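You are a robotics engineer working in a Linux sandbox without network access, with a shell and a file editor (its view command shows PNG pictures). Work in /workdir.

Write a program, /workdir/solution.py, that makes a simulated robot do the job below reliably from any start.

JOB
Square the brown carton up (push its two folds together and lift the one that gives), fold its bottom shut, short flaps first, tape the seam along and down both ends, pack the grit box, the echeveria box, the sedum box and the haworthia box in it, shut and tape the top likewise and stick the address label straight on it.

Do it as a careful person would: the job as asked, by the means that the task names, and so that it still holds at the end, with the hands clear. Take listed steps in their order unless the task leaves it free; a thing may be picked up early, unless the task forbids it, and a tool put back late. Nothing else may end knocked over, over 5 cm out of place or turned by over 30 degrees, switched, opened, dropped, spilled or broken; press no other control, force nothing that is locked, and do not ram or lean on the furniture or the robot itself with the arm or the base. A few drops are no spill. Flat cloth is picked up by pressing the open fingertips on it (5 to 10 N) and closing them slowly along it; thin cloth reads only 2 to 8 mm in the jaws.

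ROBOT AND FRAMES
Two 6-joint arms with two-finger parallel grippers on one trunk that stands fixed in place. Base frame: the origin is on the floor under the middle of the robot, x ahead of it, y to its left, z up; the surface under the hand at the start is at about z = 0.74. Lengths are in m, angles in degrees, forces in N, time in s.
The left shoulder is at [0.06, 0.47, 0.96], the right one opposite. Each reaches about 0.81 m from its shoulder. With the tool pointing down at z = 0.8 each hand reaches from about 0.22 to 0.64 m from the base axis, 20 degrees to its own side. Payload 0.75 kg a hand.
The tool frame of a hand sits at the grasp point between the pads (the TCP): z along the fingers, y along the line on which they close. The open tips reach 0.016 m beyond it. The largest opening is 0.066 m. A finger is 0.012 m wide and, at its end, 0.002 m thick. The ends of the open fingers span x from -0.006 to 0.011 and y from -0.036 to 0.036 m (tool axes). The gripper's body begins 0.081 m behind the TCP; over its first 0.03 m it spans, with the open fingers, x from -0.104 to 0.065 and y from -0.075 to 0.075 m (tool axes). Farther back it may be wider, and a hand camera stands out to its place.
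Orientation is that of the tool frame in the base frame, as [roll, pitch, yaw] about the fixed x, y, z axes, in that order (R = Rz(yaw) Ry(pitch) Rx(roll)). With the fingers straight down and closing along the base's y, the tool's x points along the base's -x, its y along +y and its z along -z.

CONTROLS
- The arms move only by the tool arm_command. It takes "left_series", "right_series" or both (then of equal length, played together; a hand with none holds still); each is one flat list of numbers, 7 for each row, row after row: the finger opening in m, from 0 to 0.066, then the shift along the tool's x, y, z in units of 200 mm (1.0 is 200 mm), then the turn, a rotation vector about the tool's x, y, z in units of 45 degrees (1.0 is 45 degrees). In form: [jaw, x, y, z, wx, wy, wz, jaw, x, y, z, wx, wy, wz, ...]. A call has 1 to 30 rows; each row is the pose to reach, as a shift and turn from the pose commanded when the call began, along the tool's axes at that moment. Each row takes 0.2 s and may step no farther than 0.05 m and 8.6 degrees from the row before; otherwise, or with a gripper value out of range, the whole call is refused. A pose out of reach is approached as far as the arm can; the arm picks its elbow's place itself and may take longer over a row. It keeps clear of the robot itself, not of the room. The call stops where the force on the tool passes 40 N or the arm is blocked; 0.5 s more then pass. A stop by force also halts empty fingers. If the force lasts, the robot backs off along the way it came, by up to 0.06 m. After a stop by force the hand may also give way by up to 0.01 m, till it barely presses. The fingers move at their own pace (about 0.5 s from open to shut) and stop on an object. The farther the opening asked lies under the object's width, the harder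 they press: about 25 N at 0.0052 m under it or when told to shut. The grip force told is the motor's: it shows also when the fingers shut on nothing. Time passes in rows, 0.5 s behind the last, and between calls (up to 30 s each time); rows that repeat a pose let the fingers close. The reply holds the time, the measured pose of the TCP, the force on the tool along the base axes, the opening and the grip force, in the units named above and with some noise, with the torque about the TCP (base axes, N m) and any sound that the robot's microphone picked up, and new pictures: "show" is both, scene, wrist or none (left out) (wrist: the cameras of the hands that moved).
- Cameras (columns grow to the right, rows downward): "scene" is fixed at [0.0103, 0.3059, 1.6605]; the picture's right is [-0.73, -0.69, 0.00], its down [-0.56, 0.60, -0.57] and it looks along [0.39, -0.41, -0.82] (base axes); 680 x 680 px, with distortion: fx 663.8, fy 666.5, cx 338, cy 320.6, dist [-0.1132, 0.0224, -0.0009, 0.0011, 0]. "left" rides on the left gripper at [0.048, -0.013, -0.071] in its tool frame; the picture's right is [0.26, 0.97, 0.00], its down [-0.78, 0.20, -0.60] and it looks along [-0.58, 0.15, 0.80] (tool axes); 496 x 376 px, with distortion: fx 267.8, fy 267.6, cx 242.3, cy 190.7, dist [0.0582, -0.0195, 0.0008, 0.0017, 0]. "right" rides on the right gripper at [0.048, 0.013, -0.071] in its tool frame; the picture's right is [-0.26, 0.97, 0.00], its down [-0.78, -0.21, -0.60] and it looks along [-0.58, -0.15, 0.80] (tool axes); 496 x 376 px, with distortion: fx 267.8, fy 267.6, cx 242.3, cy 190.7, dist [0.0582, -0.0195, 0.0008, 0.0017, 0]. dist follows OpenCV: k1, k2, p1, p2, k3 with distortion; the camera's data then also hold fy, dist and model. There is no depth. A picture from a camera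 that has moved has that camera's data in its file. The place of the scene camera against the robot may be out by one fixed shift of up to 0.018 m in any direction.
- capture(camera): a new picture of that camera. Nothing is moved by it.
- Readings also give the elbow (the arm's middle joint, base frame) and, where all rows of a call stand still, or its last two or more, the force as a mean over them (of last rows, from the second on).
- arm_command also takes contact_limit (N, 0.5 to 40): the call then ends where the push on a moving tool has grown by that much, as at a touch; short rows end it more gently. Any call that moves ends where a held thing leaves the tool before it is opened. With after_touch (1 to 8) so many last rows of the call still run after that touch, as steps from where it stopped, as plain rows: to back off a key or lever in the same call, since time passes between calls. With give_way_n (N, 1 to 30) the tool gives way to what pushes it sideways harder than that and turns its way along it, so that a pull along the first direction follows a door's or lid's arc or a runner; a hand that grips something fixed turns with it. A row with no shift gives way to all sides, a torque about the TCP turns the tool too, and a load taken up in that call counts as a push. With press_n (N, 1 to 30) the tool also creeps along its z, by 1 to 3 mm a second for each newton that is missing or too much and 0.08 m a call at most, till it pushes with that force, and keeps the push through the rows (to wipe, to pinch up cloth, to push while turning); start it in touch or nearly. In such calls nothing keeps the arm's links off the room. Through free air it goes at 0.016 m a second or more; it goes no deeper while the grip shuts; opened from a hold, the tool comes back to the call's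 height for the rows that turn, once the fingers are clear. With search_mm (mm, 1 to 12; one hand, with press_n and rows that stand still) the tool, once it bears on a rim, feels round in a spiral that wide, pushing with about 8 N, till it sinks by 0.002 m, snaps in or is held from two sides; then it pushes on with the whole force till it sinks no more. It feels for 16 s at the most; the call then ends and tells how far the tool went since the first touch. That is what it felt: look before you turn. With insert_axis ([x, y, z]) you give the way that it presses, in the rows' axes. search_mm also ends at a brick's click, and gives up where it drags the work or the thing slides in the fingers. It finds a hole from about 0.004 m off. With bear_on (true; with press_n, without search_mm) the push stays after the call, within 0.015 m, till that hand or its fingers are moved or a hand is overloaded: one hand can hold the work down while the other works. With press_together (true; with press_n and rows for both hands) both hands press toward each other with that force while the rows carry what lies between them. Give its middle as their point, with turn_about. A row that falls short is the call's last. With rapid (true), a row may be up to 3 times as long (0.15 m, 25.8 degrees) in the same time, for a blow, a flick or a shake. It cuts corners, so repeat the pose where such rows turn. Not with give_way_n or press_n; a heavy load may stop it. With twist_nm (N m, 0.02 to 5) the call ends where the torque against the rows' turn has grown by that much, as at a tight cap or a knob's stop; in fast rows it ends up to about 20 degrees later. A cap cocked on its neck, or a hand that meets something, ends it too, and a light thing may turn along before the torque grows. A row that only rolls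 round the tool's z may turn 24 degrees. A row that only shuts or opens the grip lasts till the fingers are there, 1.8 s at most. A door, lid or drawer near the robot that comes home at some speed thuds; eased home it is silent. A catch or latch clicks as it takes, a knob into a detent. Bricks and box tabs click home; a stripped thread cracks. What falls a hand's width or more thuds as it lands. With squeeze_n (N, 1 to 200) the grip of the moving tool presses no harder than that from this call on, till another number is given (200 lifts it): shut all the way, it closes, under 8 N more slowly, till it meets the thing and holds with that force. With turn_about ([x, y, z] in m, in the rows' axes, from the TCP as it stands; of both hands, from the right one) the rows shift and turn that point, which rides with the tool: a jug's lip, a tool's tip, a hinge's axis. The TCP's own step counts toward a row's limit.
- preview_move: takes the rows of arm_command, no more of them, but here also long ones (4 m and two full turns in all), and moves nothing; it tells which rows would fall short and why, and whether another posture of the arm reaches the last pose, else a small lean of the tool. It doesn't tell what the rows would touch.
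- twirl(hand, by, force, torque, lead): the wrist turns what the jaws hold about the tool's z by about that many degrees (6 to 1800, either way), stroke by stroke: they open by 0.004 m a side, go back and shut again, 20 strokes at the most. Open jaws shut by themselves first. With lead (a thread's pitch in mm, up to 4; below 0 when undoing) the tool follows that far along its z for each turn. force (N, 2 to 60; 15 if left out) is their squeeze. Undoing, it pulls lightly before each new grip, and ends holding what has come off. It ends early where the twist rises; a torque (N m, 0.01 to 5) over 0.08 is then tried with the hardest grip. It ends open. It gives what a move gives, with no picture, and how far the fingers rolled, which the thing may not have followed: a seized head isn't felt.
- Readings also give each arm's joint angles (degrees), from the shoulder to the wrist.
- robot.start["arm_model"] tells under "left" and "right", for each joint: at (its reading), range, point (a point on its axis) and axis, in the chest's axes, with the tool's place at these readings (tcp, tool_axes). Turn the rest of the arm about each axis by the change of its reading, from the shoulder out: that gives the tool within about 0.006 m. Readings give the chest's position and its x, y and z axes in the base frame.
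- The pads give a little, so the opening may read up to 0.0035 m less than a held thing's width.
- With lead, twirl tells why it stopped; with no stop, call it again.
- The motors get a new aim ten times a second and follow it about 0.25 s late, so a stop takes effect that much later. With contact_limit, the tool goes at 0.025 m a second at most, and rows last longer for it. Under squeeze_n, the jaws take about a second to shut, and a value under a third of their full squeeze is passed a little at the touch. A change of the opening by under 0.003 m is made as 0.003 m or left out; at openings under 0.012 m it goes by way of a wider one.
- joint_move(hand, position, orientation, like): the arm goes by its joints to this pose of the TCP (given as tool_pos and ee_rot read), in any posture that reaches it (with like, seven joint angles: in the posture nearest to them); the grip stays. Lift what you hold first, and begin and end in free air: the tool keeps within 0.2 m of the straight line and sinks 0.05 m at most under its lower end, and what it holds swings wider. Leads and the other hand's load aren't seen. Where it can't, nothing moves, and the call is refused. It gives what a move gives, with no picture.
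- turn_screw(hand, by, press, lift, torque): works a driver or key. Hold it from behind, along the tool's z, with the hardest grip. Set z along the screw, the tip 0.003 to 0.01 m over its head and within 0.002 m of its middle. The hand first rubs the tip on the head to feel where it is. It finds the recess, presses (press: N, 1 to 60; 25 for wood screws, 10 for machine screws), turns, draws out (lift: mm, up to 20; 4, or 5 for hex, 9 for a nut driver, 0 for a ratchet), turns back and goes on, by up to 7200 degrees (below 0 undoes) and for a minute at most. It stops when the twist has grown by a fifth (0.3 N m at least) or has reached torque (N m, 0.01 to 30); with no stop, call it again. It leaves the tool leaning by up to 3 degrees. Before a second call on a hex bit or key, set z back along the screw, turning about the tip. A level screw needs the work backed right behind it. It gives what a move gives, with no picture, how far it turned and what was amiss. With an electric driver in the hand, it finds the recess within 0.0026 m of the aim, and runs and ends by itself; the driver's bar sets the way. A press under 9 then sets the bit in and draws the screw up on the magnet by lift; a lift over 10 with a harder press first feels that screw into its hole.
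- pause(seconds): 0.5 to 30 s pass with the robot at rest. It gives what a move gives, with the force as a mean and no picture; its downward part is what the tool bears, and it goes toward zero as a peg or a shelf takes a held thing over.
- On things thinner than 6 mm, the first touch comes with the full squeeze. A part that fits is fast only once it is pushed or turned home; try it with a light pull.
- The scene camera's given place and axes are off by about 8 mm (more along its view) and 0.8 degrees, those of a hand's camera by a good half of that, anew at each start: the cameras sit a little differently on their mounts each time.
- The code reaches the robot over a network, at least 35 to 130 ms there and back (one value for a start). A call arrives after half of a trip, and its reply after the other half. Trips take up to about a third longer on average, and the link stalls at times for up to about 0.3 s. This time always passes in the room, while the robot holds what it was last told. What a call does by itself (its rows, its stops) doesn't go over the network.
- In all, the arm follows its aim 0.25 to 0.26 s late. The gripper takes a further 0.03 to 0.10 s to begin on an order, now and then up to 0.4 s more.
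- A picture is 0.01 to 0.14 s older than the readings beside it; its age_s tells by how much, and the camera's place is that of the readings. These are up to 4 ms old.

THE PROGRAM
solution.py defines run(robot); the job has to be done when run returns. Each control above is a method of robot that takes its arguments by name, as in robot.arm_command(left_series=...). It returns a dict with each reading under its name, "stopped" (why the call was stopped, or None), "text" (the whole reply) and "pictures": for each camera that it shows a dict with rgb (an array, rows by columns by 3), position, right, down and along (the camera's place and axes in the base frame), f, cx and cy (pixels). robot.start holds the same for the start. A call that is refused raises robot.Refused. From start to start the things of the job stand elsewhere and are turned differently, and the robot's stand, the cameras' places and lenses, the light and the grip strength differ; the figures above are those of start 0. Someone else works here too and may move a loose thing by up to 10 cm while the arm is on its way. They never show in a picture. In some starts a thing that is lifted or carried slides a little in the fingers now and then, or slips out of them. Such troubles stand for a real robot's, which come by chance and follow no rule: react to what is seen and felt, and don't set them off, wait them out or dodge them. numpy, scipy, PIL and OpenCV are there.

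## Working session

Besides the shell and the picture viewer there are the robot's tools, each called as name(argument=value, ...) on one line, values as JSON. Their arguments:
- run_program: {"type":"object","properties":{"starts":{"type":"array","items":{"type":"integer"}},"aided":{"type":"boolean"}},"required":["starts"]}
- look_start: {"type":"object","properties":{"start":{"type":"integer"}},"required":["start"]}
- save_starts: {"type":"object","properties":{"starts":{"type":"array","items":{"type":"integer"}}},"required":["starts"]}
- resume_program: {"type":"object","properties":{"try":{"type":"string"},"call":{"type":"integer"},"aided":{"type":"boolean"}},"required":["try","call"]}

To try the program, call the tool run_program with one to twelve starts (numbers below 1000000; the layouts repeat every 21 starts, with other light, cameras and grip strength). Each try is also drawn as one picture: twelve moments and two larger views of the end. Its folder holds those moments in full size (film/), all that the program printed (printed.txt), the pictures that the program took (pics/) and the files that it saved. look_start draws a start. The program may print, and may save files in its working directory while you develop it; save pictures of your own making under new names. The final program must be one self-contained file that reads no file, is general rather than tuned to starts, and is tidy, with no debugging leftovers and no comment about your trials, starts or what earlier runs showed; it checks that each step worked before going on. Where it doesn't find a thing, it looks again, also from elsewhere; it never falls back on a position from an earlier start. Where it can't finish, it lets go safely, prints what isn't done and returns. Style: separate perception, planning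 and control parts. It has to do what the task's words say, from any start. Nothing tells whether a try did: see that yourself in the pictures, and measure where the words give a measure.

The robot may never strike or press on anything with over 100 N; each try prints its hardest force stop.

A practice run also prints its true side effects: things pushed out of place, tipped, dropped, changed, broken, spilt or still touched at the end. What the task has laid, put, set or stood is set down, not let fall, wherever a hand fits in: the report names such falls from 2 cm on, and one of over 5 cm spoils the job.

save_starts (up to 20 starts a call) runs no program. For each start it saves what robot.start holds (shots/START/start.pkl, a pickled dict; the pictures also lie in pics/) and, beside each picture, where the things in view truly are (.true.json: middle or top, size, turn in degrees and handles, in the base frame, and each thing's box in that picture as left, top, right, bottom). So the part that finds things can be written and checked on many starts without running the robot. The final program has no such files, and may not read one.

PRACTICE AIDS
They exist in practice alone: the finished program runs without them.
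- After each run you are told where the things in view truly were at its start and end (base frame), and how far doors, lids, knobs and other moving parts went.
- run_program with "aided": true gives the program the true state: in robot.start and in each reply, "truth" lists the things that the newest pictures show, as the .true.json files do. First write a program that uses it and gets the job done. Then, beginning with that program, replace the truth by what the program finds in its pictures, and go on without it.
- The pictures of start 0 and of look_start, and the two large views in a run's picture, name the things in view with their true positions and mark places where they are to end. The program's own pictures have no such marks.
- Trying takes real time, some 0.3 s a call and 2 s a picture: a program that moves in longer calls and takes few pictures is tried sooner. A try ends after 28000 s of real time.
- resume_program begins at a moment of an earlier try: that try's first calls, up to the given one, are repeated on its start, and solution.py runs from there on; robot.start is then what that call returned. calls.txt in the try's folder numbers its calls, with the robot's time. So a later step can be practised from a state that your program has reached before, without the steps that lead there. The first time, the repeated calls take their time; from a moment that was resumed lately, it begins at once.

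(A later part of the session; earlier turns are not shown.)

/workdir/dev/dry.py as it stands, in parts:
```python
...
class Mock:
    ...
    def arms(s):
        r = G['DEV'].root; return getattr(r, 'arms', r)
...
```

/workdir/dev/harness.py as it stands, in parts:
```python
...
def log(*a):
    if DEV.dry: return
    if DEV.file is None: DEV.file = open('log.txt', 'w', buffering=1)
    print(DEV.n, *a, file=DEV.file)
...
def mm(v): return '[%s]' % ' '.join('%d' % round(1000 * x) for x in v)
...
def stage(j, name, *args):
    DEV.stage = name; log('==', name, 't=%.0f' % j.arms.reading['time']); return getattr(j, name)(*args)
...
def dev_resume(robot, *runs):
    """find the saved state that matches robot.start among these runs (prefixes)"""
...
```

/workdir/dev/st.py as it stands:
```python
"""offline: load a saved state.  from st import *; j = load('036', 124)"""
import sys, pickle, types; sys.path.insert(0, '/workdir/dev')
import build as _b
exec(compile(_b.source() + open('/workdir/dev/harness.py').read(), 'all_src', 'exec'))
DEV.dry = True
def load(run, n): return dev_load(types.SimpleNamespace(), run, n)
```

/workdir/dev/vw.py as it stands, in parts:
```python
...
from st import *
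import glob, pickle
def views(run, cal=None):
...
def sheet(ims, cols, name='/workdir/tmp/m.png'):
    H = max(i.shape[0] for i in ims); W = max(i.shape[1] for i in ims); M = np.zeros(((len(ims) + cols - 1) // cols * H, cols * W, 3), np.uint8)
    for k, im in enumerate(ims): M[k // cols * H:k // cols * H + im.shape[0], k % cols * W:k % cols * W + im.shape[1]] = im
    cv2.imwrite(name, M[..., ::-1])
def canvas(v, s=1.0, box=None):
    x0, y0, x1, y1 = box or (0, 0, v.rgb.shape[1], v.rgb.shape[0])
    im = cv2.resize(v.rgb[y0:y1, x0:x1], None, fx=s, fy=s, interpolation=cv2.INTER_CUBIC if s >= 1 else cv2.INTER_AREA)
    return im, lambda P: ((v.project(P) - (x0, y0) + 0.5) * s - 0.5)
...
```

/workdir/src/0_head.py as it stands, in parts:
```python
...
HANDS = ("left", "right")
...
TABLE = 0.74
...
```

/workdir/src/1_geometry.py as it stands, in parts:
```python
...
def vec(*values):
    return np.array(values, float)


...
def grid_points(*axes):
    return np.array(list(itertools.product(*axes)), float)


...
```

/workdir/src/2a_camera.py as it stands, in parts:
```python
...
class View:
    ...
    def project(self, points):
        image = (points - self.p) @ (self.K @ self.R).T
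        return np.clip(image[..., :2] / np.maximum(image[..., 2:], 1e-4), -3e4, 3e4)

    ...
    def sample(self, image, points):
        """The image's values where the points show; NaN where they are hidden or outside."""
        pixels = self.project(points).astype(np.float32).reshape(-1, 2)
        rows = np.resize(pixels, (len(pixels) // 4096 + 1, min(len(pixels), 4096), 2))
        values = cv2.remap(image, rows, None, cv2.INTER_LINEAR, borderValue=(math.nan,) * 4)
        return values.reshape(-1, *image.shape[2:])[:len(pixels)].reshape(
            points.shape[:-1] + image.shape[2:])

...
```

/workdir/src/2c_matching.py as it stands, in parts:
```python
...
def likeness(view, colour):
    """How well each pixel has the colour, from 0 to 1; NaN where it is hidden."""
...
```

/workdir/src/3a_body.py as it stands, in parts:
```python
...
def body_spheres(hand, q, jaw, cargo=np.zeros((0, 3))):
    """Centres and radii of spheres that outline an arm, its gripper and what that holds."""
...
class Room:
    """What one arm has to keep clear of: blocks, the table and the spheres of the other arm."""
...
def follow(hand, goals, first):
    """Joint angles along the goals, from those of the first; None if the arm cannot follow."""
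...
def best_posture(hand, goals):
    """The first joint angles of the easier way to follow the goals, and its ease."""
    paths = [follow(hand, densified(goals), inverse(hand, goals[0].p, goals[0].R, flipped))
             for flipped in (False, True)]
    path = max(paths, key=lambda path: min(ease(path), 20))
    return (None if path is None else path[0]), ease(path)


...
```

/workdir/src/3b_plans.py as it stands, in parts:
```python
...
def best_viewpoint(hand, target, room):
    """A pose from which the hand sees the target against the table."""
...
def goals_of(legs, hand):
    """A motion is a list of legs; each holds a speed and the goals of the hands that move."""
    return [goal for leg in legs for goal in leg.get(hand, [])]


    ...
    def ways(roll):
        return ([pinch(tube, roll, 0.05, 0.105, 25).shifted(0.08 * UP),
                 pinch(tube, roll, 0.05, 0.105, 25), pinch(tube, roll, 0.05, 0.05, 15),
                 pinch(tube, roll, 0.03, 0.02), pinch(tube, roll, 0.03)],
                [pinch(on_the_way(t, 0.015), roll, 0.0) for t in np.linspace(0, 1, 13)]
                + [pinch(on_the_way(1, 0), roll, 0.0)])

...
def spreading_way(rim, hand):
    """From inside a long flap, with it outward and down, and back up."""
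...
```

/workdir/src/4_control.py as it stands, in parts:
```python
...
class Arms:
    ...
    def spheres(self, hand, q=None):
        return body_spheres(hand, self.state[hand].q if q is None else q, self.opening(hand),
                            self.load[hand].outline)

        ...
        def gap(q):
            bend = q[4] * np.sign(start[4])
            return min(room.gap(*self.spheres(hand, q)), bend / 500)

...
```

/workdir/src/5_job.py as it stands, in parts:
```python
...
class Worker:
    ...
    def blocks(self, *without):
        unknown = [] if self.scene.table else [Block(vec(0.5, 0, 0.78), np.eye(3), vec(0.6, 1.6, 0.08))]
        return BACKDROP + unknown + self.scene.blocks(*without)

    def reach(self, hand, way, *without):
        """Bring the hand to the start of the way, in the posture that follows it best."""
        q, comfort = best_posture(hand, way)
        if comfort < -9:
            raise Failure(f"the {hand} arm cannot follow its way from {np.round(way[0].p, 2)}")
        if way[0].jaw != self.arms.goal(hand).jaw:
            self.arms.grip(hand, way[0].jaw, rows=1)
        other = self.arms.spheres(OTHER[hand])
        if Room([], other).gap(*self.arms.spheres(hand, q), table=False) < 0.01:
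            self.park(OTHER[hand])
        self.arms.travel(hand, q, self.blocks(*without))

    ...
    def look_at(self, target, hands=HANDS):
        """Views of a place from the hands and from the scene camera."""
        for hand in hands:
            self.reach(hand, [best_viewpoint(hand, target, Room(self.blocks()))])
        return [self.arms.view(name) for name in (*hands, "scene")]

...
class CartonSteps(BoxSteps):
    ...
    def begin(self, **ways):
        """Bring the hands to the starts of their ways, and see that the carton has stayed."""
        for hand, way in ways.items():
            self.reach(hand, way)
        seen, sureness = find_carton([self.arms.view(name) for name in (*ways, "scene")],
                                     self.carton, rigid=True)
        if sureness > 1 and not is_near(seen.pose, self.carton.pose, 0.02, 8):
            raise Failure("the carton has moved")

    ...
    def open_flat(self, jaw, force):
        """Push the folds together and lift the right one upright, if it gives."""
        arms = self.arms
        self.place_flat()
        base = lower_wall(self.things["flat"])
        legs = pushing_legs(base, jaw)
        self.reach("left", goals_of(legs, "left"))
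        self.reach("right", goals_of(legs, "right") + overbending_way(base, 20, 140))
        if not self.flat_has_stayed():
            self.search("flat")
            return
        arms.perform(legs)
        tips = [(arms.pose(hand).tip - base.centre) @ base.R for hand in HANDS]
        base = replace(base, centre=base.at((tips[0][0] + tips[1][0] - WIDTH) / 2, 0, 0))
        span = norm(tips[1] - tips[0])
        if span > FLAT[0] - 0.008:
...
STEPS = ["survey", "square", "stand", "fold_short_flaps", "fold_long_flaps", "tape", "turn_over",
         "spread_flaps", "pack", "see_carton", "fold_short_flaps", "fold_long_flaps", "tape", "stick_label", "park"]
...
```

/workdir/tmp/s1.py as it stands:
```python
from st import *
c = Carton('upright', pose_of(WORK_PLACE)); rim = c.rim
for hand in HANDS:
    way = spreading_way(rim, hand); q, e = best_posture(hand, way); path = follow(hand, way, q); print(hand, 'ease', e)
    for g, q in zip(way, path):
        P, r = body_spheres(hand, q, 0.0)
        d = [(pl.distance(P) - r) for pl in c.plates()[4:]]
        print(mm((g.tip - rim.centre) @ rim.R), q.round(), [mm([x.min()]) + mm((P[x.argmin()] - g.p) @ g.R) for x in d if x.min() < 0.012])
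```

View /workdir/tmp/m.png

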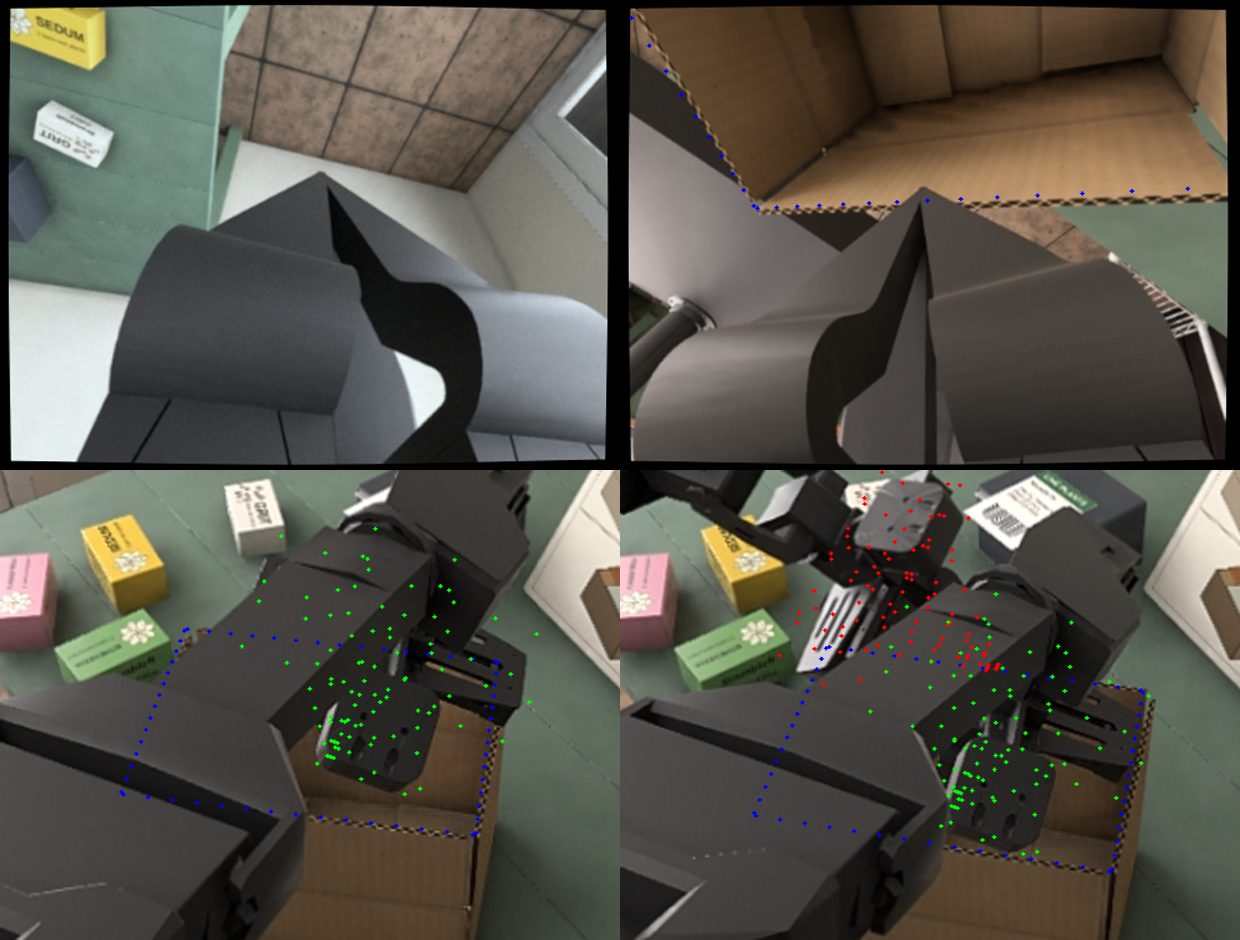

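```bash
cd /workdir; python3 - <<'E'
def sub(f, a, b):
    s = open(f).read(); assert s.count(a) == 1, (f, a, s.count(a)); open(f, 'w').write(s.replace(a, b))
sub('src/5_job.py', '''    def reach(self, hand, way, *without):
        """Bring the hand to the start of the way, in the posture that follows it best."""''', '''    def reach(self, hand, way, *without, shoo=False):
        """Bring the hand to the start of the way, in the posture that follows it best.
        With `shoo`, the other hand makes room for it."""''')
sub('src/5_job.py', '''        if Room([], other).gap(*self.arms.spheres(hand, q), table=False) < 0.01:''', '''        if shoo and Room([], other).gap(*self.arms.spheres(hand, q), table=False) < 0.02:''')
sub('src/5_job.py', '''            self.reach(hand, [best_viewpoint(hand, target, Room(self.blocks()))])''', '''            self.reach(hand, [best_viewpoint(hand, target, Room(self.blocks()))], shoo=len(hands) > 1)''')
sub('src/5_job.py', '''        for hand, way in ways.items():
            self.reach(hand, way)
''', '''        for k, (hand, way) in enumerate(ways.items()):
            self.reach(hand, way, shoo=k == 0)
''')
sub('src/5_job.py', '''        self.reach("left", goals_of(legs, "left"))
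''', '''        self.reach("left", goals_of(legs, "left"), shoo=True)
''')
E
cat >> tmp/s1.py <<'E'
W = {h: spreading_way(rim, h) for h in HANDS}; Q = {h: follow(h, W[h], best_posture(h, W[h])[0]) for h in HANDS}
for k in range(len(W['left'])):
    L, R = (body_spheres(h, Q[h][k], 0.0) for h in HANDS); D = cdist(L[0], R[0]) - L[1][:, None] - R[1]; i, j = np.unravel_index(D.argmin(), D.shape)
    print(k, mm([D.min()]), mm((L[0][i] - W['left'][k].p) @ W['left'][k].R), mm((R[0][j] - W['right'][k].p) @ W['right'][k].R))
E
./py tmp/s1.py | tail -11; grep -n "self.reach(" src/5_job.py
```

```text
0 [21] [-118 -22 -122] [15 -72 -115]
1 [21] [-118 -22 -122] [15 -72 -115]
2 [36] [-102 -22 -95] [66 -24 -100]
3 [42] [-102 -22 -95] [66 -24 -100]
4 [54] [-102 -22 -95] [66 -24 -100]
5 [68] [-102 -22 -95] [66 -24 -100]
6 [81] [-102 -22 -95] [66 -24 -100]
7 [92] [-102 -22 -95] [66 -24 -100]
8 [102] [-35 -72 -81] [66 -24 -78]
9 [46] [-102 -22 -95] [66 -24 -100]
10 [46] [-102 -22 -95] [66 -24 -100]
52:            self.reach(hand, [best_viewpoint(hand, target, Room(self.blocks()))], shoo=len(hands) > 1)
62:                self.reach(hand, [goal])
110:        self.reach(hand, way)
119:        self.reach(hand, way)
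159:        self.reach(hand, way, name)
220:            self.reach(hand, way, shoo=k == 0)
240:            self.reach("right", goals_of(legs, "right"))
257:        self.reach("left", goals_of(legs, "left"), shoo=True)
258:        self.reach("right", goals_of(legs, "right") + overbending_way(base, 20, 140))
455:        self.reach("left", sum(ways.values(), []))
461:        self.reach("right", [label_press(rim, 0.03, 0.03, rise=0.06), label_press(rim, -0.04, 0.03)])
```

```bash
cd /workdir; cat > tmp/e.py <<'E'
DRY = ('061_start10/', 353)
def trial(robot):
    j = dev_resume(robot, '061')
    for s in STEPS[5:]: stage(j, s)
E
./go 13 5
```

```text
   MOCK: arms 19 mm apart after call 447
end at call 762 real 13 s
dry run ok, calls up to 762
```

resume_program(try="061_start10", call=353, aided=true)

```text
start 10: the program ran to its end; ended at 961 s after 427 calls; force stops 0; side effects: none; picture: runs/066_start10/film.png
truly, at the start (base frame, m): brown carton middle [0.44, -0.105, 0.742], turned -76.0 degrees; grit box middle [0.581, 0.243, 0.756], turned -111.0 degrees; brown carton inside top [0.399, -0.115, 0.818], turned -76.0 degrees; echeveria box middle [0.383, 0.095, 0.76], turned -169.0 degrees; sedum box middle [0.444, 0.252, 0.76], turned 82.0 degrees; haworthia box middle [0.525, 0.133, 0.76], turned 48.0 degrees; address label middle [0.667, 0.105, 0.815], turned -87.0 degrees; brown carton left bottom flap middle [0.352, -0.091, 0.748], turned to 0.0 degrees (shut 90.0, open 0.0); brown carton front bottom flap middle [0.356, -0.126, 0.742], turned to 0.0 degrees (shut 90.0, open 0.0); brown carton left wall middle [0.432, -0.071, 0.748], turned to 2.0 degrees (shut 90.0, open 0.0); brown carton left top flap middle [0.512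, -0.051, 0.748], turned to 0.0 degrees (shut 90.0, open 0.0); brown carton back bottom flap middle [0.392, -0.271, 0.751], turned to 0.0 degrees (shut 90.0, open 0.0); brown carton front top flap middle [0.524, -0.084, 0.742], turned to 0.0 degrees (shut 90.0, open 0.0); brown carton back wall middle [0.476, -0.25, 0.751], turned to 178.0 degrees (shut 90.0, open 0.0); brown carton right bottom flap middle [0.405, -0.304, 0.744], turned to -0.0 degrees (shut 90.0, open 0.0); brown carton right wall middle [0.485, -0.285, 0.744], turned to 2.0 degrees (shut 90.0, open 0.0)
truly, at the end (base frame, m): brown carton middle [0.464, -0.097, 0.79], turned -45.0 degrees; grit box middle [0.472, -0.157, 0.763], turned 134.0 degrees; brown carton inside top [0.409, -0.15, 0.748], turned -45.0 degrees; echeveria box middle [0.398, -0.069, 0.767], turned -44.0 degrees; sedum box middle [0.429, -0.202, 0.767], turned -46.0 degrees; haworthia box middle [0.356, -0.128, 0.767], turned 132.0 degrees; address label middle [0.667, 0.105, 0.815], turned -87.0 degrees; brown carton back top flap middle [0.333, -0.217, 0.867], turned to -40.2 degrees (shut 90.0, open 0.0); brown carton left top flap middle [0.329, -0.069, 0.872], turned to 0.0 degrees (shut 90.0, open 0.0); brown carton front top flap middle [0.474, -0.087, 0.874], turned to -21.5 degrees (shut 90.0, open 0.0); brown carton right top flap middle [0.486, -0.228, 0.872], turned to -0.0 degrees (shut 90.0, open 0.0); brown carton left wall middle [0.329, -0.069, 0.79], turned to 92.4 degrees (shut 90.0, open 0.0); brown carton back wall middle [0.35, -0.2, 0.79], turned to 87.6 degrees (shut 90.0, open 0.0); brown carton right wall middle [0.486, -0.228, 0.79], turned to 92.4 degrees (shut 90.0, open 0.0); brown carton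 left bottom flap middle [0.354, -0.097, 0.746], turned to 89.8 degrees (shut 90.0, open 0.0); brown carton front bottom flap middle [0.437, -0.123, 0.742], turned to 90.1 degrees (shut 90.0, open 0.0)
truly, parts that move: brown carton left bottom flap turns from 90 (shut) to 0 (open) degrees: 0 at the start, 0 to 90 on the way, 89.8 at the end; brown carton front bottom flap turns from 90 (shut) to 0 (open) degrees: 0 at the start, 0 to 90.3 on the way, 90.1 at the end; brown carton left wall turns from 90 (shut) to 0 (open) degrees: 2 at the start, 2 to 92.4 on the way, 92.4 at the end; brown carton left top flap turns from 90 (shut) to 0 (open) degrees: 0 at the start, 0 to 0 on the way, 0 at the end; brown carton back bottom flap turns from 90 (shut) to 0 (open) degrees: 0 at the start, 0 to 90.3 on the way, 90.1 at the end; brown carton front top flap turns from 90 (shut) to 0 (open) degrees: 0 at the start, -41.8 to 2.4 on the way, -21.5 at the end; brown carton back wall turns from 90 (shut) to 0 (open) degrees: 178 at the start, 87.6 to 178 on the way, 87.6 at the end; brown carton right bottom flap turns from 90 (shut) to 0 (open) degrees: -0 at the start, -0 to 90 on the way, 89.8 at the end
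FAILED in see_carton Failure('the carton cannot be found')
end at call 780 real 593 s
```

```bash
cd /workdir; ./lg 066 | grep -v "see .* update\|MOVED" | sed 's/ b90 f90 l90 lw=92 r90//' | awk '!/turn_over [LR]/' | cut -c1-140
```

```text
353 resumed (np.float64(0.19999999999998863), '061_start10/', 353)
353 == tape t=444
358 find_carton [413 -165] -46.9 skew 0 flaps [90 90 90 90] sure 1.02 | [408 -162 864] -47
364 see gun refit approach 1 [597 -530] -1.8 sure 1.75 err [0 -4] -1
366 take_gun R e[-2 1 0] F[-3 0 2] w45 | [408 -162 864] -47
368 take_gun R e[-1 0 0] F[-4 0 3] w22 | [408 -162 864] -47
370 take_gun R e[-1 -1 -4] F[4 0 -9] w22 | [408 -162 864] -47
373 glide R e[0 -1 1] F[-7 -2 -8] w22 | [408 -162 864] -47
376 find_held_gun roller [116 34 148] was [114 34 149] sure 1.23 true [114 37 152] True
378 roll R e[-1 0 5] F[-12 2 -6] w22 roller true [160 4 -56] est [160 0 -48] tool [120 33 158]
380 roll R e[1 -1 -2] F[13 -6 -5] w23 roller true [125 2 -60] est [116 1 -39] tool [123 18 158]
381 ODD arm_command {'heard': 'rip, rip'}
383 roll R e[3 -5 9] F[6 2 9] w22 roller true [99 4 15] est [91 3 24] tool [122 35 155]
384 ODD arm_command {'heard': 'rip'}
385 roll_and_feel R e[-1 -3 0] F[-4 -3 -4] w22 roller true [90 -4 14] est [82 -4 24] tool [123 36 155]
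386 ODD arm_command {'heard': 'rip'}
387 roll R e[-4 2 -2] F[-2 -2 -4] w22 roller true [4 -4 15] est [-1 -3 25] tool [124 36 154]
389 tape L e[0 0 0] F[0 1 19] w0 | [408 -162 864] -47
390 ODD arm_command {'heard': 'rip, rip, rip'}
391 ODD arm_command {'heard': 'rip, rip, rip'}
392 roll R e[-2 2 -5] F[-4 13 -5] w24 roller true [-127 -3 -12] est [-116 -1 8] tool [120 57 147]
394 roll_and_feel R e[-1 -1 -2] F[-3 1 -7] w24 roller true [-127 -4 -11] est [-116 -1 11] tool [121 59 147]
395 ODD arm_command {'heard': 'rip'}
396 roll R e[-1 -1 2] F[-5 6 -2] w24 roller true [-127 -4 -53] est [-116 -1 -32] tool [121 58 147]
397 ODD arm_command {'heard': 'snap'}
398 roll R e[-3 3 6] F[-3 10 0] w24 roller true [-134 2 -47] est [-116 3 -31] tool [120 59 149]
400 roll R e[1 0 -3] F[4 6 0] w22 roller true [-60 -2 85] est [-51 0 97] tool [123 45 155]
402 tape L e[0 1 -5] F[0 0 -4] w0 | [414 -164 864] -46
405 glide R e[1 -2 5] F[0 0 -1] w22 | [414 -164 864] -46
407 put_gun_back R e[0 -3 3] F[1 0 -2] w22 | [414 -164 864] -46
409 put_gun_back R e[0 -3 3] F[-3 0 0] w22 | [414 -164 864] -46
411 let_go R e[-1 -3 1] F[0 0 0] w45 | [414 -164 864] -46
413 let_go R e[-1 -2 0] F[4 0 -3] w45 | [414 -164 864] -46
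423 find_carton [416 -169] -46.1 skew 2 flaps [90. 82. 90. 84.] sure 1.13 | [414 -164 864] -46
423 == turn_over t=557
435 find_carton [415 -167] -45.8 skew 2 flaps [90. 82. 90. 84.] sure 0.96 | [414 -164 864] -46
464 find_carton [407 -153] -45.0 skew -2 flaps [0 0 0 0] sure 1.22 | [404 -149 790] -45 b1 f1 l0 lw=92 r0
464 == spread t=608
477 find_carton [408 -154] -45.8 skew -2 flaps [0 0 0 0] sure 0.80 | [404 -149 790] -45 b1 f1 l0 lw=92 r0
479 spread L e[-1 -2 7] F[1 -2 2] w0 R e[0 0 1] F[0 2 2] w0 | [404 -149 790] -45 b1 f1 l0 lw=92 r0
487 spread L e[0 -1 6] F[-1 -6 6] w0 R e[-2 0 0] F[0 1 7] w0 | [404 -150 790] -46 b-71 f-40 l0 lw=92 r0
490 spread L e[-2 -2 -5] F[2 -2 -2] w0 R e[0 0 -1] F[1 0 -3] w0 | [409 -147 790] -45 b-40 f-22 l0 lw=92 r0
501 find_carton [411 -150] -45.4 skew -2 flaps [ 0. -20. 0. 1.] sure 1.15 | [409 -147 790] -45 b-40 f-22 l0 lw=92 r0
501 == pack t=653
501 best_transfer left Grasp(turn=0, lean=0, tilt=0, offset=np.float64(-0.0)) to [330 50] 30.0
506 see grit refit approach 1 [585 241] 68.6 sure 1.53 err [4 -2] -0
508 take_box L e[3 2 6] F[2 -1 2] w66 | [409 -147 790] -45 b-40 f-22 l0 lw=92 r0
510 take_box L e[1 2 0] F[5 -2 4] w44 | [409 -147 790] -45 b-40 f-22 l0 lw=92 r0
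512 take_box L e[-2 3 -5] F[0 1 -5] w44 | [409 -147 790] -45 b-40 f-22 l0 lw=92 r0
517 put_box L e[-3 -3 2] F[0 -1 -1] w44 | [409 -147 790] -45 b-40 f-22 l0 lw=92 r0
519 put_box L e[-2 -3 4] F[0 -1 0] w44 | [409 -147 790] -45 b-40 f-22 l0 lw=92 r0?
521 let_go L e[-2 -4 3] F[2 -2 1] w66 | [409 -147 790] -45 b-40 f-22 l0 lw=92 r0?
523 let_go L e[-4 -1 -2] F[0 0 -2] w66 | [409 -147 790] -45 b-40 f-22 l0 lw=92 r0?
533 see grit refit approach 1 [323 46] 29.2 sure 1.81 err [2 -2] -1
535 take_box R e[-1 0 4] F[-1 -3 2] w66 | [409 -147 790] -45 b-40 f-22 l0 lw=92 r0?
537 take_box R e[-1 -1 2] F[-2 -8 1] w44 | [409 -147 790] -45 b-40 f-22 l0 lw=92 r0?
539 take_box R e[0 -2 -5] F[0 1 -5] w44 | [409 -147 790] -45 b-40 f-22 l0 lw=92 r0
544 put_box R e[-2 0 0] F[-3 -2 0] w44 | [409 -147 790] -45 b-40 f-22 l0 lw=92 r0
546 put_box R e[0 2 7] F[-3 -1 8] w44 | [410 -147 790] -45 b-40 f-22 l0? lw=92 r0
548 let_go R e[1 2 8] F[1 0 0] w53 | [410 -147 790] -45 b-40 f-22 l0? lw=92 r0
550 let_go R e[0 -1 -3] F[0 1 -3] w53 | [410 -147 790] -45 b-40 f-22 l0 lw=92 r0
550 best_transfer left Grasp(turn=0, lean=0, tilt=0, offset=np.float64(-0.0)) to [330 50] 30.0
557 see echeveria refit approach 1 [382 138] 0.0 sure 1.59 err [3 -2] 0
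559 take_box L e[1 -1 2] F[0 -1 2] w66 | [410 -147 790] -45 b-40 f-22 l0 lw=92 r0?
561 take_box L e[0 -2 1] F[1 -2 5] w49 | [410 -147 790] -45 b-40 f-22 l0 lw=92 r0?
563 take_box L e[-1 -1 -1] F[-1 0 -4] w49 | [410 -147 790] -45 b-40 f-22 l0 lw=92 r0?
566 put_box L e[0 0 2] F[-4 6 0] w49 | [410 -147 790] -45 b-40 f-22 l0 lw=92 r0?
568 put_box L e[2 -3 12] F[-1 2 12] w49 | [410 -147 790] -45 b-40 f-22 l0 lw=92 r0?
570 let_go L e[2 -3 11] F[0 0 0] w66 | [410 -147 790] -45 b-40 f-22 l0 lw=92 r0?
572 let_go L e[-1 2 -2] F[0 0 -2] w66 | [410 -147 790] -45 b-40 f-22 l0 lw=92 r0?
583 see echeveria refit approach 1 [313 36] 31.9 sure 1.11 err [-17 -14] 1
593 see echeveria find search 3 [333 46] 30.0 sure 1.37 err [3 -4] -1
598 take_box R e[-2 -2 0] F[-3 -7 2] w66 | [410 -147 790] -45 b-40 f-22 l0 lw=92 r0
600 take_box R e[0 1 1] F[0 2 0] w0 | [410 -147 790] -45 b-40 f-22 l0 lw=92 r0?
602 let_go R e[-1 -1 0] F[-1 -3 2] w66 | [410 -147 790] -45 b-40 f-22 l0 lw=92 r0?
604 let_go R e[1 -1 -4] F[0 1 -3] w66 | [410 -147 790] -45 b-40 f-22 l0 lw=92 r0?
613 see echeveria find search 3 [388 37] 27.0 sure 1.14 err [3 -4] -3
613 best_transfer left Grasp(turn=12, lean=-20, tilt=0, offset=np.int64(0)) to [330 50] 30.0
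620 see echeveria refit approach 1 [387 38] 29.6 sure 1.49 err [2 -3] -0
622 take_box L e[2 -1 4] F[1 0 2] w66 | [410 -147 790] -45 b-40 f-22 l0 lw=92 r0?
624 take_box L e[1 0 2] F[-1 2 4] w51 | [410 -147 790] -45 b-40 f-22 l0 lw=92 r0?
626 take_box L e[-2 -2 -2] F[0 1 -3] w51 | [410 -147 790] -45 b-40 f-22 l0 lw=92 r0?
630 put_box L e[1 -1 1] F[6 -5 -2] w51 | [410 -147 790] -45 b-40 f-22 l0 lw=92 r0?
632 put_box L e[3 -1 4] F[1 -1 1] w51 | [410 -147 790] -45 b-40 f-22 l0 lw=92 r0?
634 let_go L e[2 -1 3] F[0 1 2] w66 | [410 -147 790] -45 b-40 f-22 l0 lw=92 r0?
636 let_go L e[-2 1 -3] F[0 -1 -3] w66 | [410 -147 790] -45 b-40 f-22 l0 lw=92 r0?
646 see echeveria refit approach 1 [320 44] 25.9 sure 1.06 err [-9 -8] -2
648 take_box R e[-1 2 3] F[-1 -2 1] w66 | [410 -147 790] -45 b-40 f-22 l0 lw=92 r0?
650 take_box R e[1 2 3] F[0 1 5] w49 | [410 -147 790] -45 b-40 f-22 l0 lw=92 r0?
652 take_box R e[1 -2 -1] F[0 0 -3] w49 | [410 -147 790] -45 b-40 f-22 l0 lw=92 r0?
658 put_box R e[2 -1 4] F[0 -1 1] w49 | [410 -147 790] -45 b-40 f-22 l0 lw=92 r0
660 put_box R e[3 1 8] F[0 -2 9] w49 | [410 -147 790] -45 b-40 f-22 l0 lw=92 r0?
662 let_go R e[4 0 8] F[1 0 0] w58 | [410 -146 790] -46 b-40 f-22 l0? lw=92 r0?
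664 let_go R e[-1 0 -2] F[0 0 -2] w58 | [410 -146 790] -46 b-40 f-22 l0 lw=92 r0
664 best_transfer left Grasp(turn=0, lean=0, tilt=0, offset=np.float64(-0.0)) to [330 50] 30.0
670 see sedum refit approach 1 [447 249] 82.1 sure 1.55 err [3 -3] 0
672 take_box L e[2 0 3] F[1 0 2] w66 | [410 -146 790] -46 b-40 f-22 l0 lw=92 r0
674 take_box L e[2 0 3] F[-1 1 4] w49 | [410 -146 790] -46 b-40 f-22 l0 lw=92 r0
676 take_box L e[0 1 -1] F[0 0 -4] w49 | [410 -146 790] -46 b-40 f-22 l0 lw=92 r0?
679 put_box L e[-2 -2 3] F[-4 5 0] w49 | [410 -146 790] -46 b-40 f-22 l0 lw=92 r0?
681 put_box L e[0 -2 4] F[0 0 1] w49 | [410 -146 790] -46 b-40 f-22 l0 lw=92 r0?
683 let_go L e[0 -2 4] F[1 -2 1] w66 | [410 -146 790] -46 b-40 f-22 l0 lw=92 r0?
685 let_go L e[-2 0 -3] F[0 0 -2] w66 | [410 -146 790] -46 b-40 f-22 l0 lw=92 r0?
696 see sedum refit approach 1 [328 48] 30.0 sure 1.49 err [2 -2] 0
698 take_box R e[-2 -1 0] F[-4 -8 2] w66 | [410 -146 790] -46 b-40 f-22 l0 lw=92 r0?
700 take_box R e[0 1 1] F[0 2 3] w49 | [410 -146 790] -46 b-40 f-22 l0 lw=92 r0?
702 take_box R e[0 0 -2] F[0 0 -4] w49 | [410 -146 790] -46 b-40 f-22 l0 lw=92 r0?
706 put_box R e[2 1 4] F[1 2 2] w49 | [410 -146 790] -46 b-40 f-22 l0 lw=92 r0
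708 put_box R e[2 0 7] F[-6 -5 8] w49 | [410 -146 790] -46 b-40 f-22 l0? lw=92 r0
710 let_go R e[3 0 7] F[2 1 0] w58 | [410 -146 790] -45 b-40 f-22 l0? lw=92 r0
712 let_go R e[-1 -1 -2] F[0 1 -4] w58 | [406 -149 790] -45 b-40 f-22 l0 lw=92 r0
712 best_transfer left Grasp(turn=0, lean=0, tilt=0, offset=np.float64(-0.0)) to [330 50] 30.0
719 see haworthia refit approach 1 [348 258] 60.0 sure 1.39 err [4 -1] 0
721 take_box L e[1 0 0] F[0 0 2] w66 | [406 -149 790] -45 b-40 f-22 l0 lw=92 r0
723 take_box L e[-1 1 -2] F[-1 2 3] w49 | [406 -149 790] -45 b-40 f-22 l0 lw=92 r0
725 take_box L e[-1 1 -2] F[0 0 -3] w49 | [406 -149 790] -45 b-40 f-22 l0 lw=92 r0?
729 put_box L e[-1 0 3] F[-3 5 0] w49 | [406 -149 790] -45 b-40 f-22 l0 lw=92 r0?
731 put_box L e[1 -2 4] F[0 -1 2] w49 | [406 -149 790] -45 b-40 f-22 l0 lw=92 r0?
733 let_go L e[0 -1 2] F[0 0 2] w66 | [406 -149 790] -45 b-40 f-22 l0 lw=92 r0?
735 let_go L e[-1 1 -4] F[0 1 -3] w66 | [406 -149 790] -45 b-40 f-22 l0 lw=92 r0?
746 see haworthia refit approach 1 [328 48] 31.1 sure 1.47 err [2 -2] 1
748 take_box R e[-2 1 1] F[-2 -5 2] w66 | [406 -149 790] -45 b-40 f-22 l0 lw=92 r0?
750 take_box R e[-1 0 0] F[-1 -2 2] w49 | [406 -149 790] -45 b-40 f-22 l0 lw=92 r0?
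752 take_box R e[1 -1 -3] F[0 1 -4] w49 | [406 -149 790] -45 b-40 f-22 l0 lw=92 r0?
758 put_box R e[2 -1 4] F[1 1 2] w49 | [406 -149 790] -45 b-40 f-22 l0 lw=92 r0
760 put_box R e[2 1 5] F[-4 -4 5] w49 | [406 -149 790] -45 b-40 f-22 l0 lw=92 r0
762 let_go R e[2 2 5] F[0 1 1] w58 | [408 -148 790] -46 b-40 f-22 l0? lw=92 r0
764 let_go R e[-2 0 -1] F[0 1 -2] w58 | [408 -149 790] -45 b-40 f-22 l0? lw=92 r0
764 == see_carton t=949
774 find_carton [410 -152] -45.8 skew -2 flaps [ 0. -20. 0. 1.] sure 0.93 | [408 -149 790] -45 b-40 f-22 l0 lw=92 r0
780 find_carton [410 -152] -46.1 skew -1 flaps [ 0. -20. 0. 1.] sure 0.93 | [408 -149 790] -45 b-40 f-22 l0 lw=92 r0
780 Traceback (most recent call last):
<run_path>.Failure: the carton cannot be found
```

```bash
cd /workdir; nproc; cat > tmp/s3.py <<'E'
from vw import *
import sys
V = {v.meta['n']: v for v in views(sys.argv[1])}; A, B = [], []
for n in map(int, sys.argv[2:]):
    v = V[n]; box = None
    if v.name == 'scene': c = np.clip(v.project(vec(0.42, -0.15, 0.85)).astype(int), (200, 150), (480, 530)); box = (c[0] - 200, c[1] - 150, c[0] + 200, c[1] + 150)
    A.append(canvas(v, 0.66 if box is None else 0.82, box)[0])
    ev = np.uint8(255 * np.dstack([np.nan_to_num(likeness(v, 'card')), np.nan_to_num(likeness(v, 'table')), 0.4 * ~v.free]))
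    w = copy.copy(v); w.rgb = ev; B.append(canvas(w, 0.66 if box is None else 0.82, box)[0])
k = 4 if len(A) % 3 else 3
sheet([im for i in range(0, len(A), k) for L in (A, B) for im in (L[i:i + k] + [L[0] * 0] * k)[:k]], k)
E
./py tmp/s3.py 066 499 500 501 772 773 774 583 646
```

```text
2
```

View /workdir/tmp/m.png

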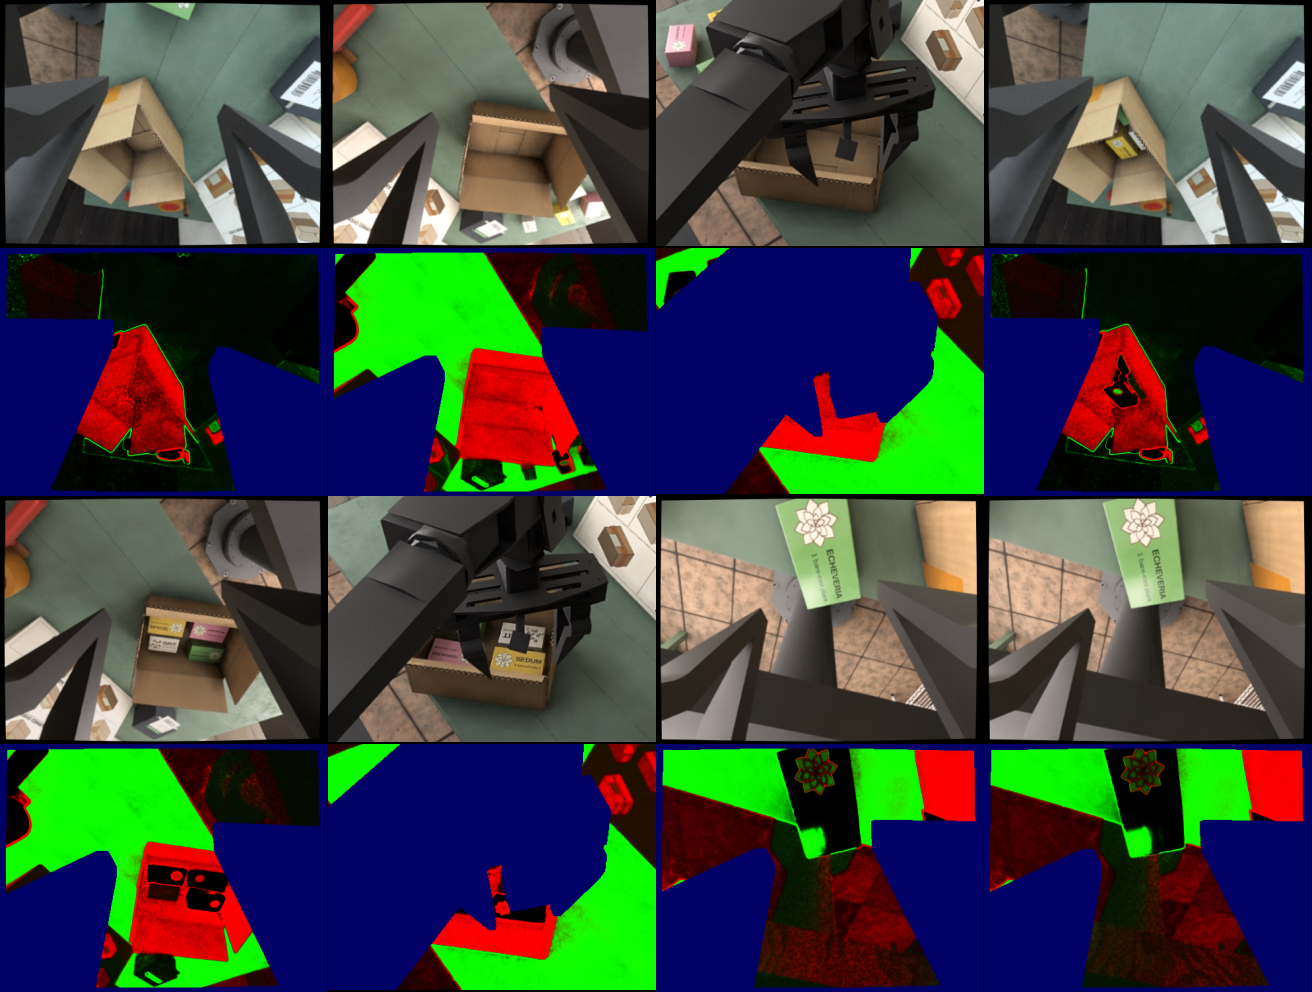

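```bash
cd /workdir; cat > tmp/c1.py <<'E'
from vw import *
def raw(v):
    r, g, b = cv2.split(cv2.log(cv2.GaussianBlur(np.float32(v.rgb), (0, 0), 0.8) + 12)); c = cv2.merge([r - g, b - g, (r + g + b) / 3]); c[~v.free] = np.nan; return c
P = grid_points(np.arange(0.35, 0.7, 0.01), np.arange(-0.6, 0.36, 0.01), [TABLE])
for run in ['053_start%d/' % s for s in (0, 1, 2, 4, 6, 7, 9, 10)] + ['051_start%d/' % s for s in (3, 5, 8, 19, 20)] + ['066']:
    V = views(run.rstrip('/') if run != '053_start1/' else '053_start1/'); out = []
    for cam in ('left', 'right', 'scene'):
        M = []
        for v in V:
            if v.name == cam and (len(M) < 14):
                c = v.sample(raw(v), P); c = c[np.isfinite(c[:, 0])]; c = c[(c[:, 0] < 0.05) & (c[:, 0] > -0.3) & (c[:, 1] > -0.45) & (c[:, 2] > 3.6) & (c[:, 2] < 5.3)]
                if len(c) > 300: M.append(np.median(c, 0))
        M = np.array(M); out.append('%s %s±%s' % (cam[0], (100 * np.median(M, 0)[:2]).round().astype(int), (100 * M.std(0)[:2]).round().astype(int)))
    print(run, *out)
E
./py tmp/c1.py
```

```text
053_start0/ l [ -6 -22]±[0 1] r [ -7 -23]±[1 1] s [ -7 -22]±[0 0]Traceback (most recent call last):
  File "/workdir/tmp/c1.py", line 6, in <module>
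    V = views(run.rstrip('/') if run != '053_start1/' else '053_start1/'); out = []
  File "/workdir/dev/vw.py", line 5, in views
    d = glob.glob('/workdir/runs/%s*' % run)[0]; x, M = pickle.load(open(d + '/views.pkl', 'rb'))
                                                                    ~~~~^^^^^^^^^^^^^^^^^^^^^^^^
NotADirectoryError: [Errno 20] Not a directory: '/workdir/runs/053_start1/log.txt/views.pkl'
```

```bash
cd /workdir; sed -i "s|d = glob.glob('/workdir/runs/%s\*' % run)\[0\];|d = '/workdir/runs/' + run if os.path.isdir('/workdir/runs/' + run) else glob.glob('/workdir/runs/%s*' % run)[0];|; s/^import glob, pickle/import glob, pickle, os/" dev/vw.py; sed -i "s/V = views(run.rstrip.*); out/V = views(run); out/" tmp/c1.py; ./py tmp/c1.py
```

```text
053_start0/ l [ -6 -22]±[0 1] r [ -7 -23]±[1 1] s [ -7 -22]±[0 0]
053_start1/ l [-10 -18]±[1 0] r [-13 -16]±[1 1] s [ -9 -18]±[0 0]
numpy/_core/fromnumeric.py:3860: RuntimeWarning: Mean of empty slice.
  return _methods._mean(a, axis=axis, dtype=dtype,
numpy/_core/_methods.py:144: RuntimeWarning: invalid value encountered in scalar divide
  ret = ret.dtype.type(ret / rcount)
Traceback (most recent call last):
  File "/workdir/tmp/c1.py", line 13, in <module>
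    M = np.array(M); out.append('%s %s±%s' % (cam[0], (100 * np.median(M, 0)[:2]).round().astype(int), (100 * M.std(0)[:2]).round().astype(int)))
                                                             ~~~~~~~~~~~~~~~^^^^
IndexError: invalid index to scalar variable.
```

```bash
cd /workdir; sed -i "s/        M = np.array(M); out/        M = np.array(M or [[0, 0, 0]]); out/" tmp/c1.py; ./py tmp/c1.py 2>&1 | tail -12
```

```text
053_start2/ l [-12 -12]±[1 1] r [0 0]±[0 0] s [ -9 -12]±[0 0]
053_start4/ l [-14 -14]±[1 1] r [ -3 -19]±[1 1] s [ -7 -16]±[0 0]
053_start6/ l [-22  -8]±[0 0] r [0 0]±[0 0] s [-11 -13]±[0 0]
053_start7/ l [-10 -19]±[0 1] r [-10 -22]±[1 1] s [ -3 -22]±[0 0]
053_start9/ l [-11 -16]±[1 0] r [-14 -11]±[1 1] s [-17 -11]±[0 0]
053_start10/ l [-19  -8]±[1 0] r [ -9 -15]±[1 1] s [-11 -12]±[0 0]
051_start3/ l [-13 -16]±[1 1] r [-13 -16]±[1 2] s [-10 -17]±[0 0]
051_start5/ l [-13 -19]±[0 1] r [ -7 -22]±[1 1] s [ -6 -22]±[0 0]
051_start8/ l [-10 -16]±[0 1] r [ -6 -17]±[1 1] s [ -7 -16]±[0 1]
051_start19/ l [ -8 -16]±[0 1] r [ -6 -20]±[0 2] s [ -7 -14]±[0 0]
051_start20/ l [ -7 -15]±[1 0] r [ -6 -13]±[1 1] s [ -6 -14]±[0 0]
066 l [-19  -9]±[0 0] r [ -8 -15]±[1 2] s [-12 -13]±[0 0]
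```

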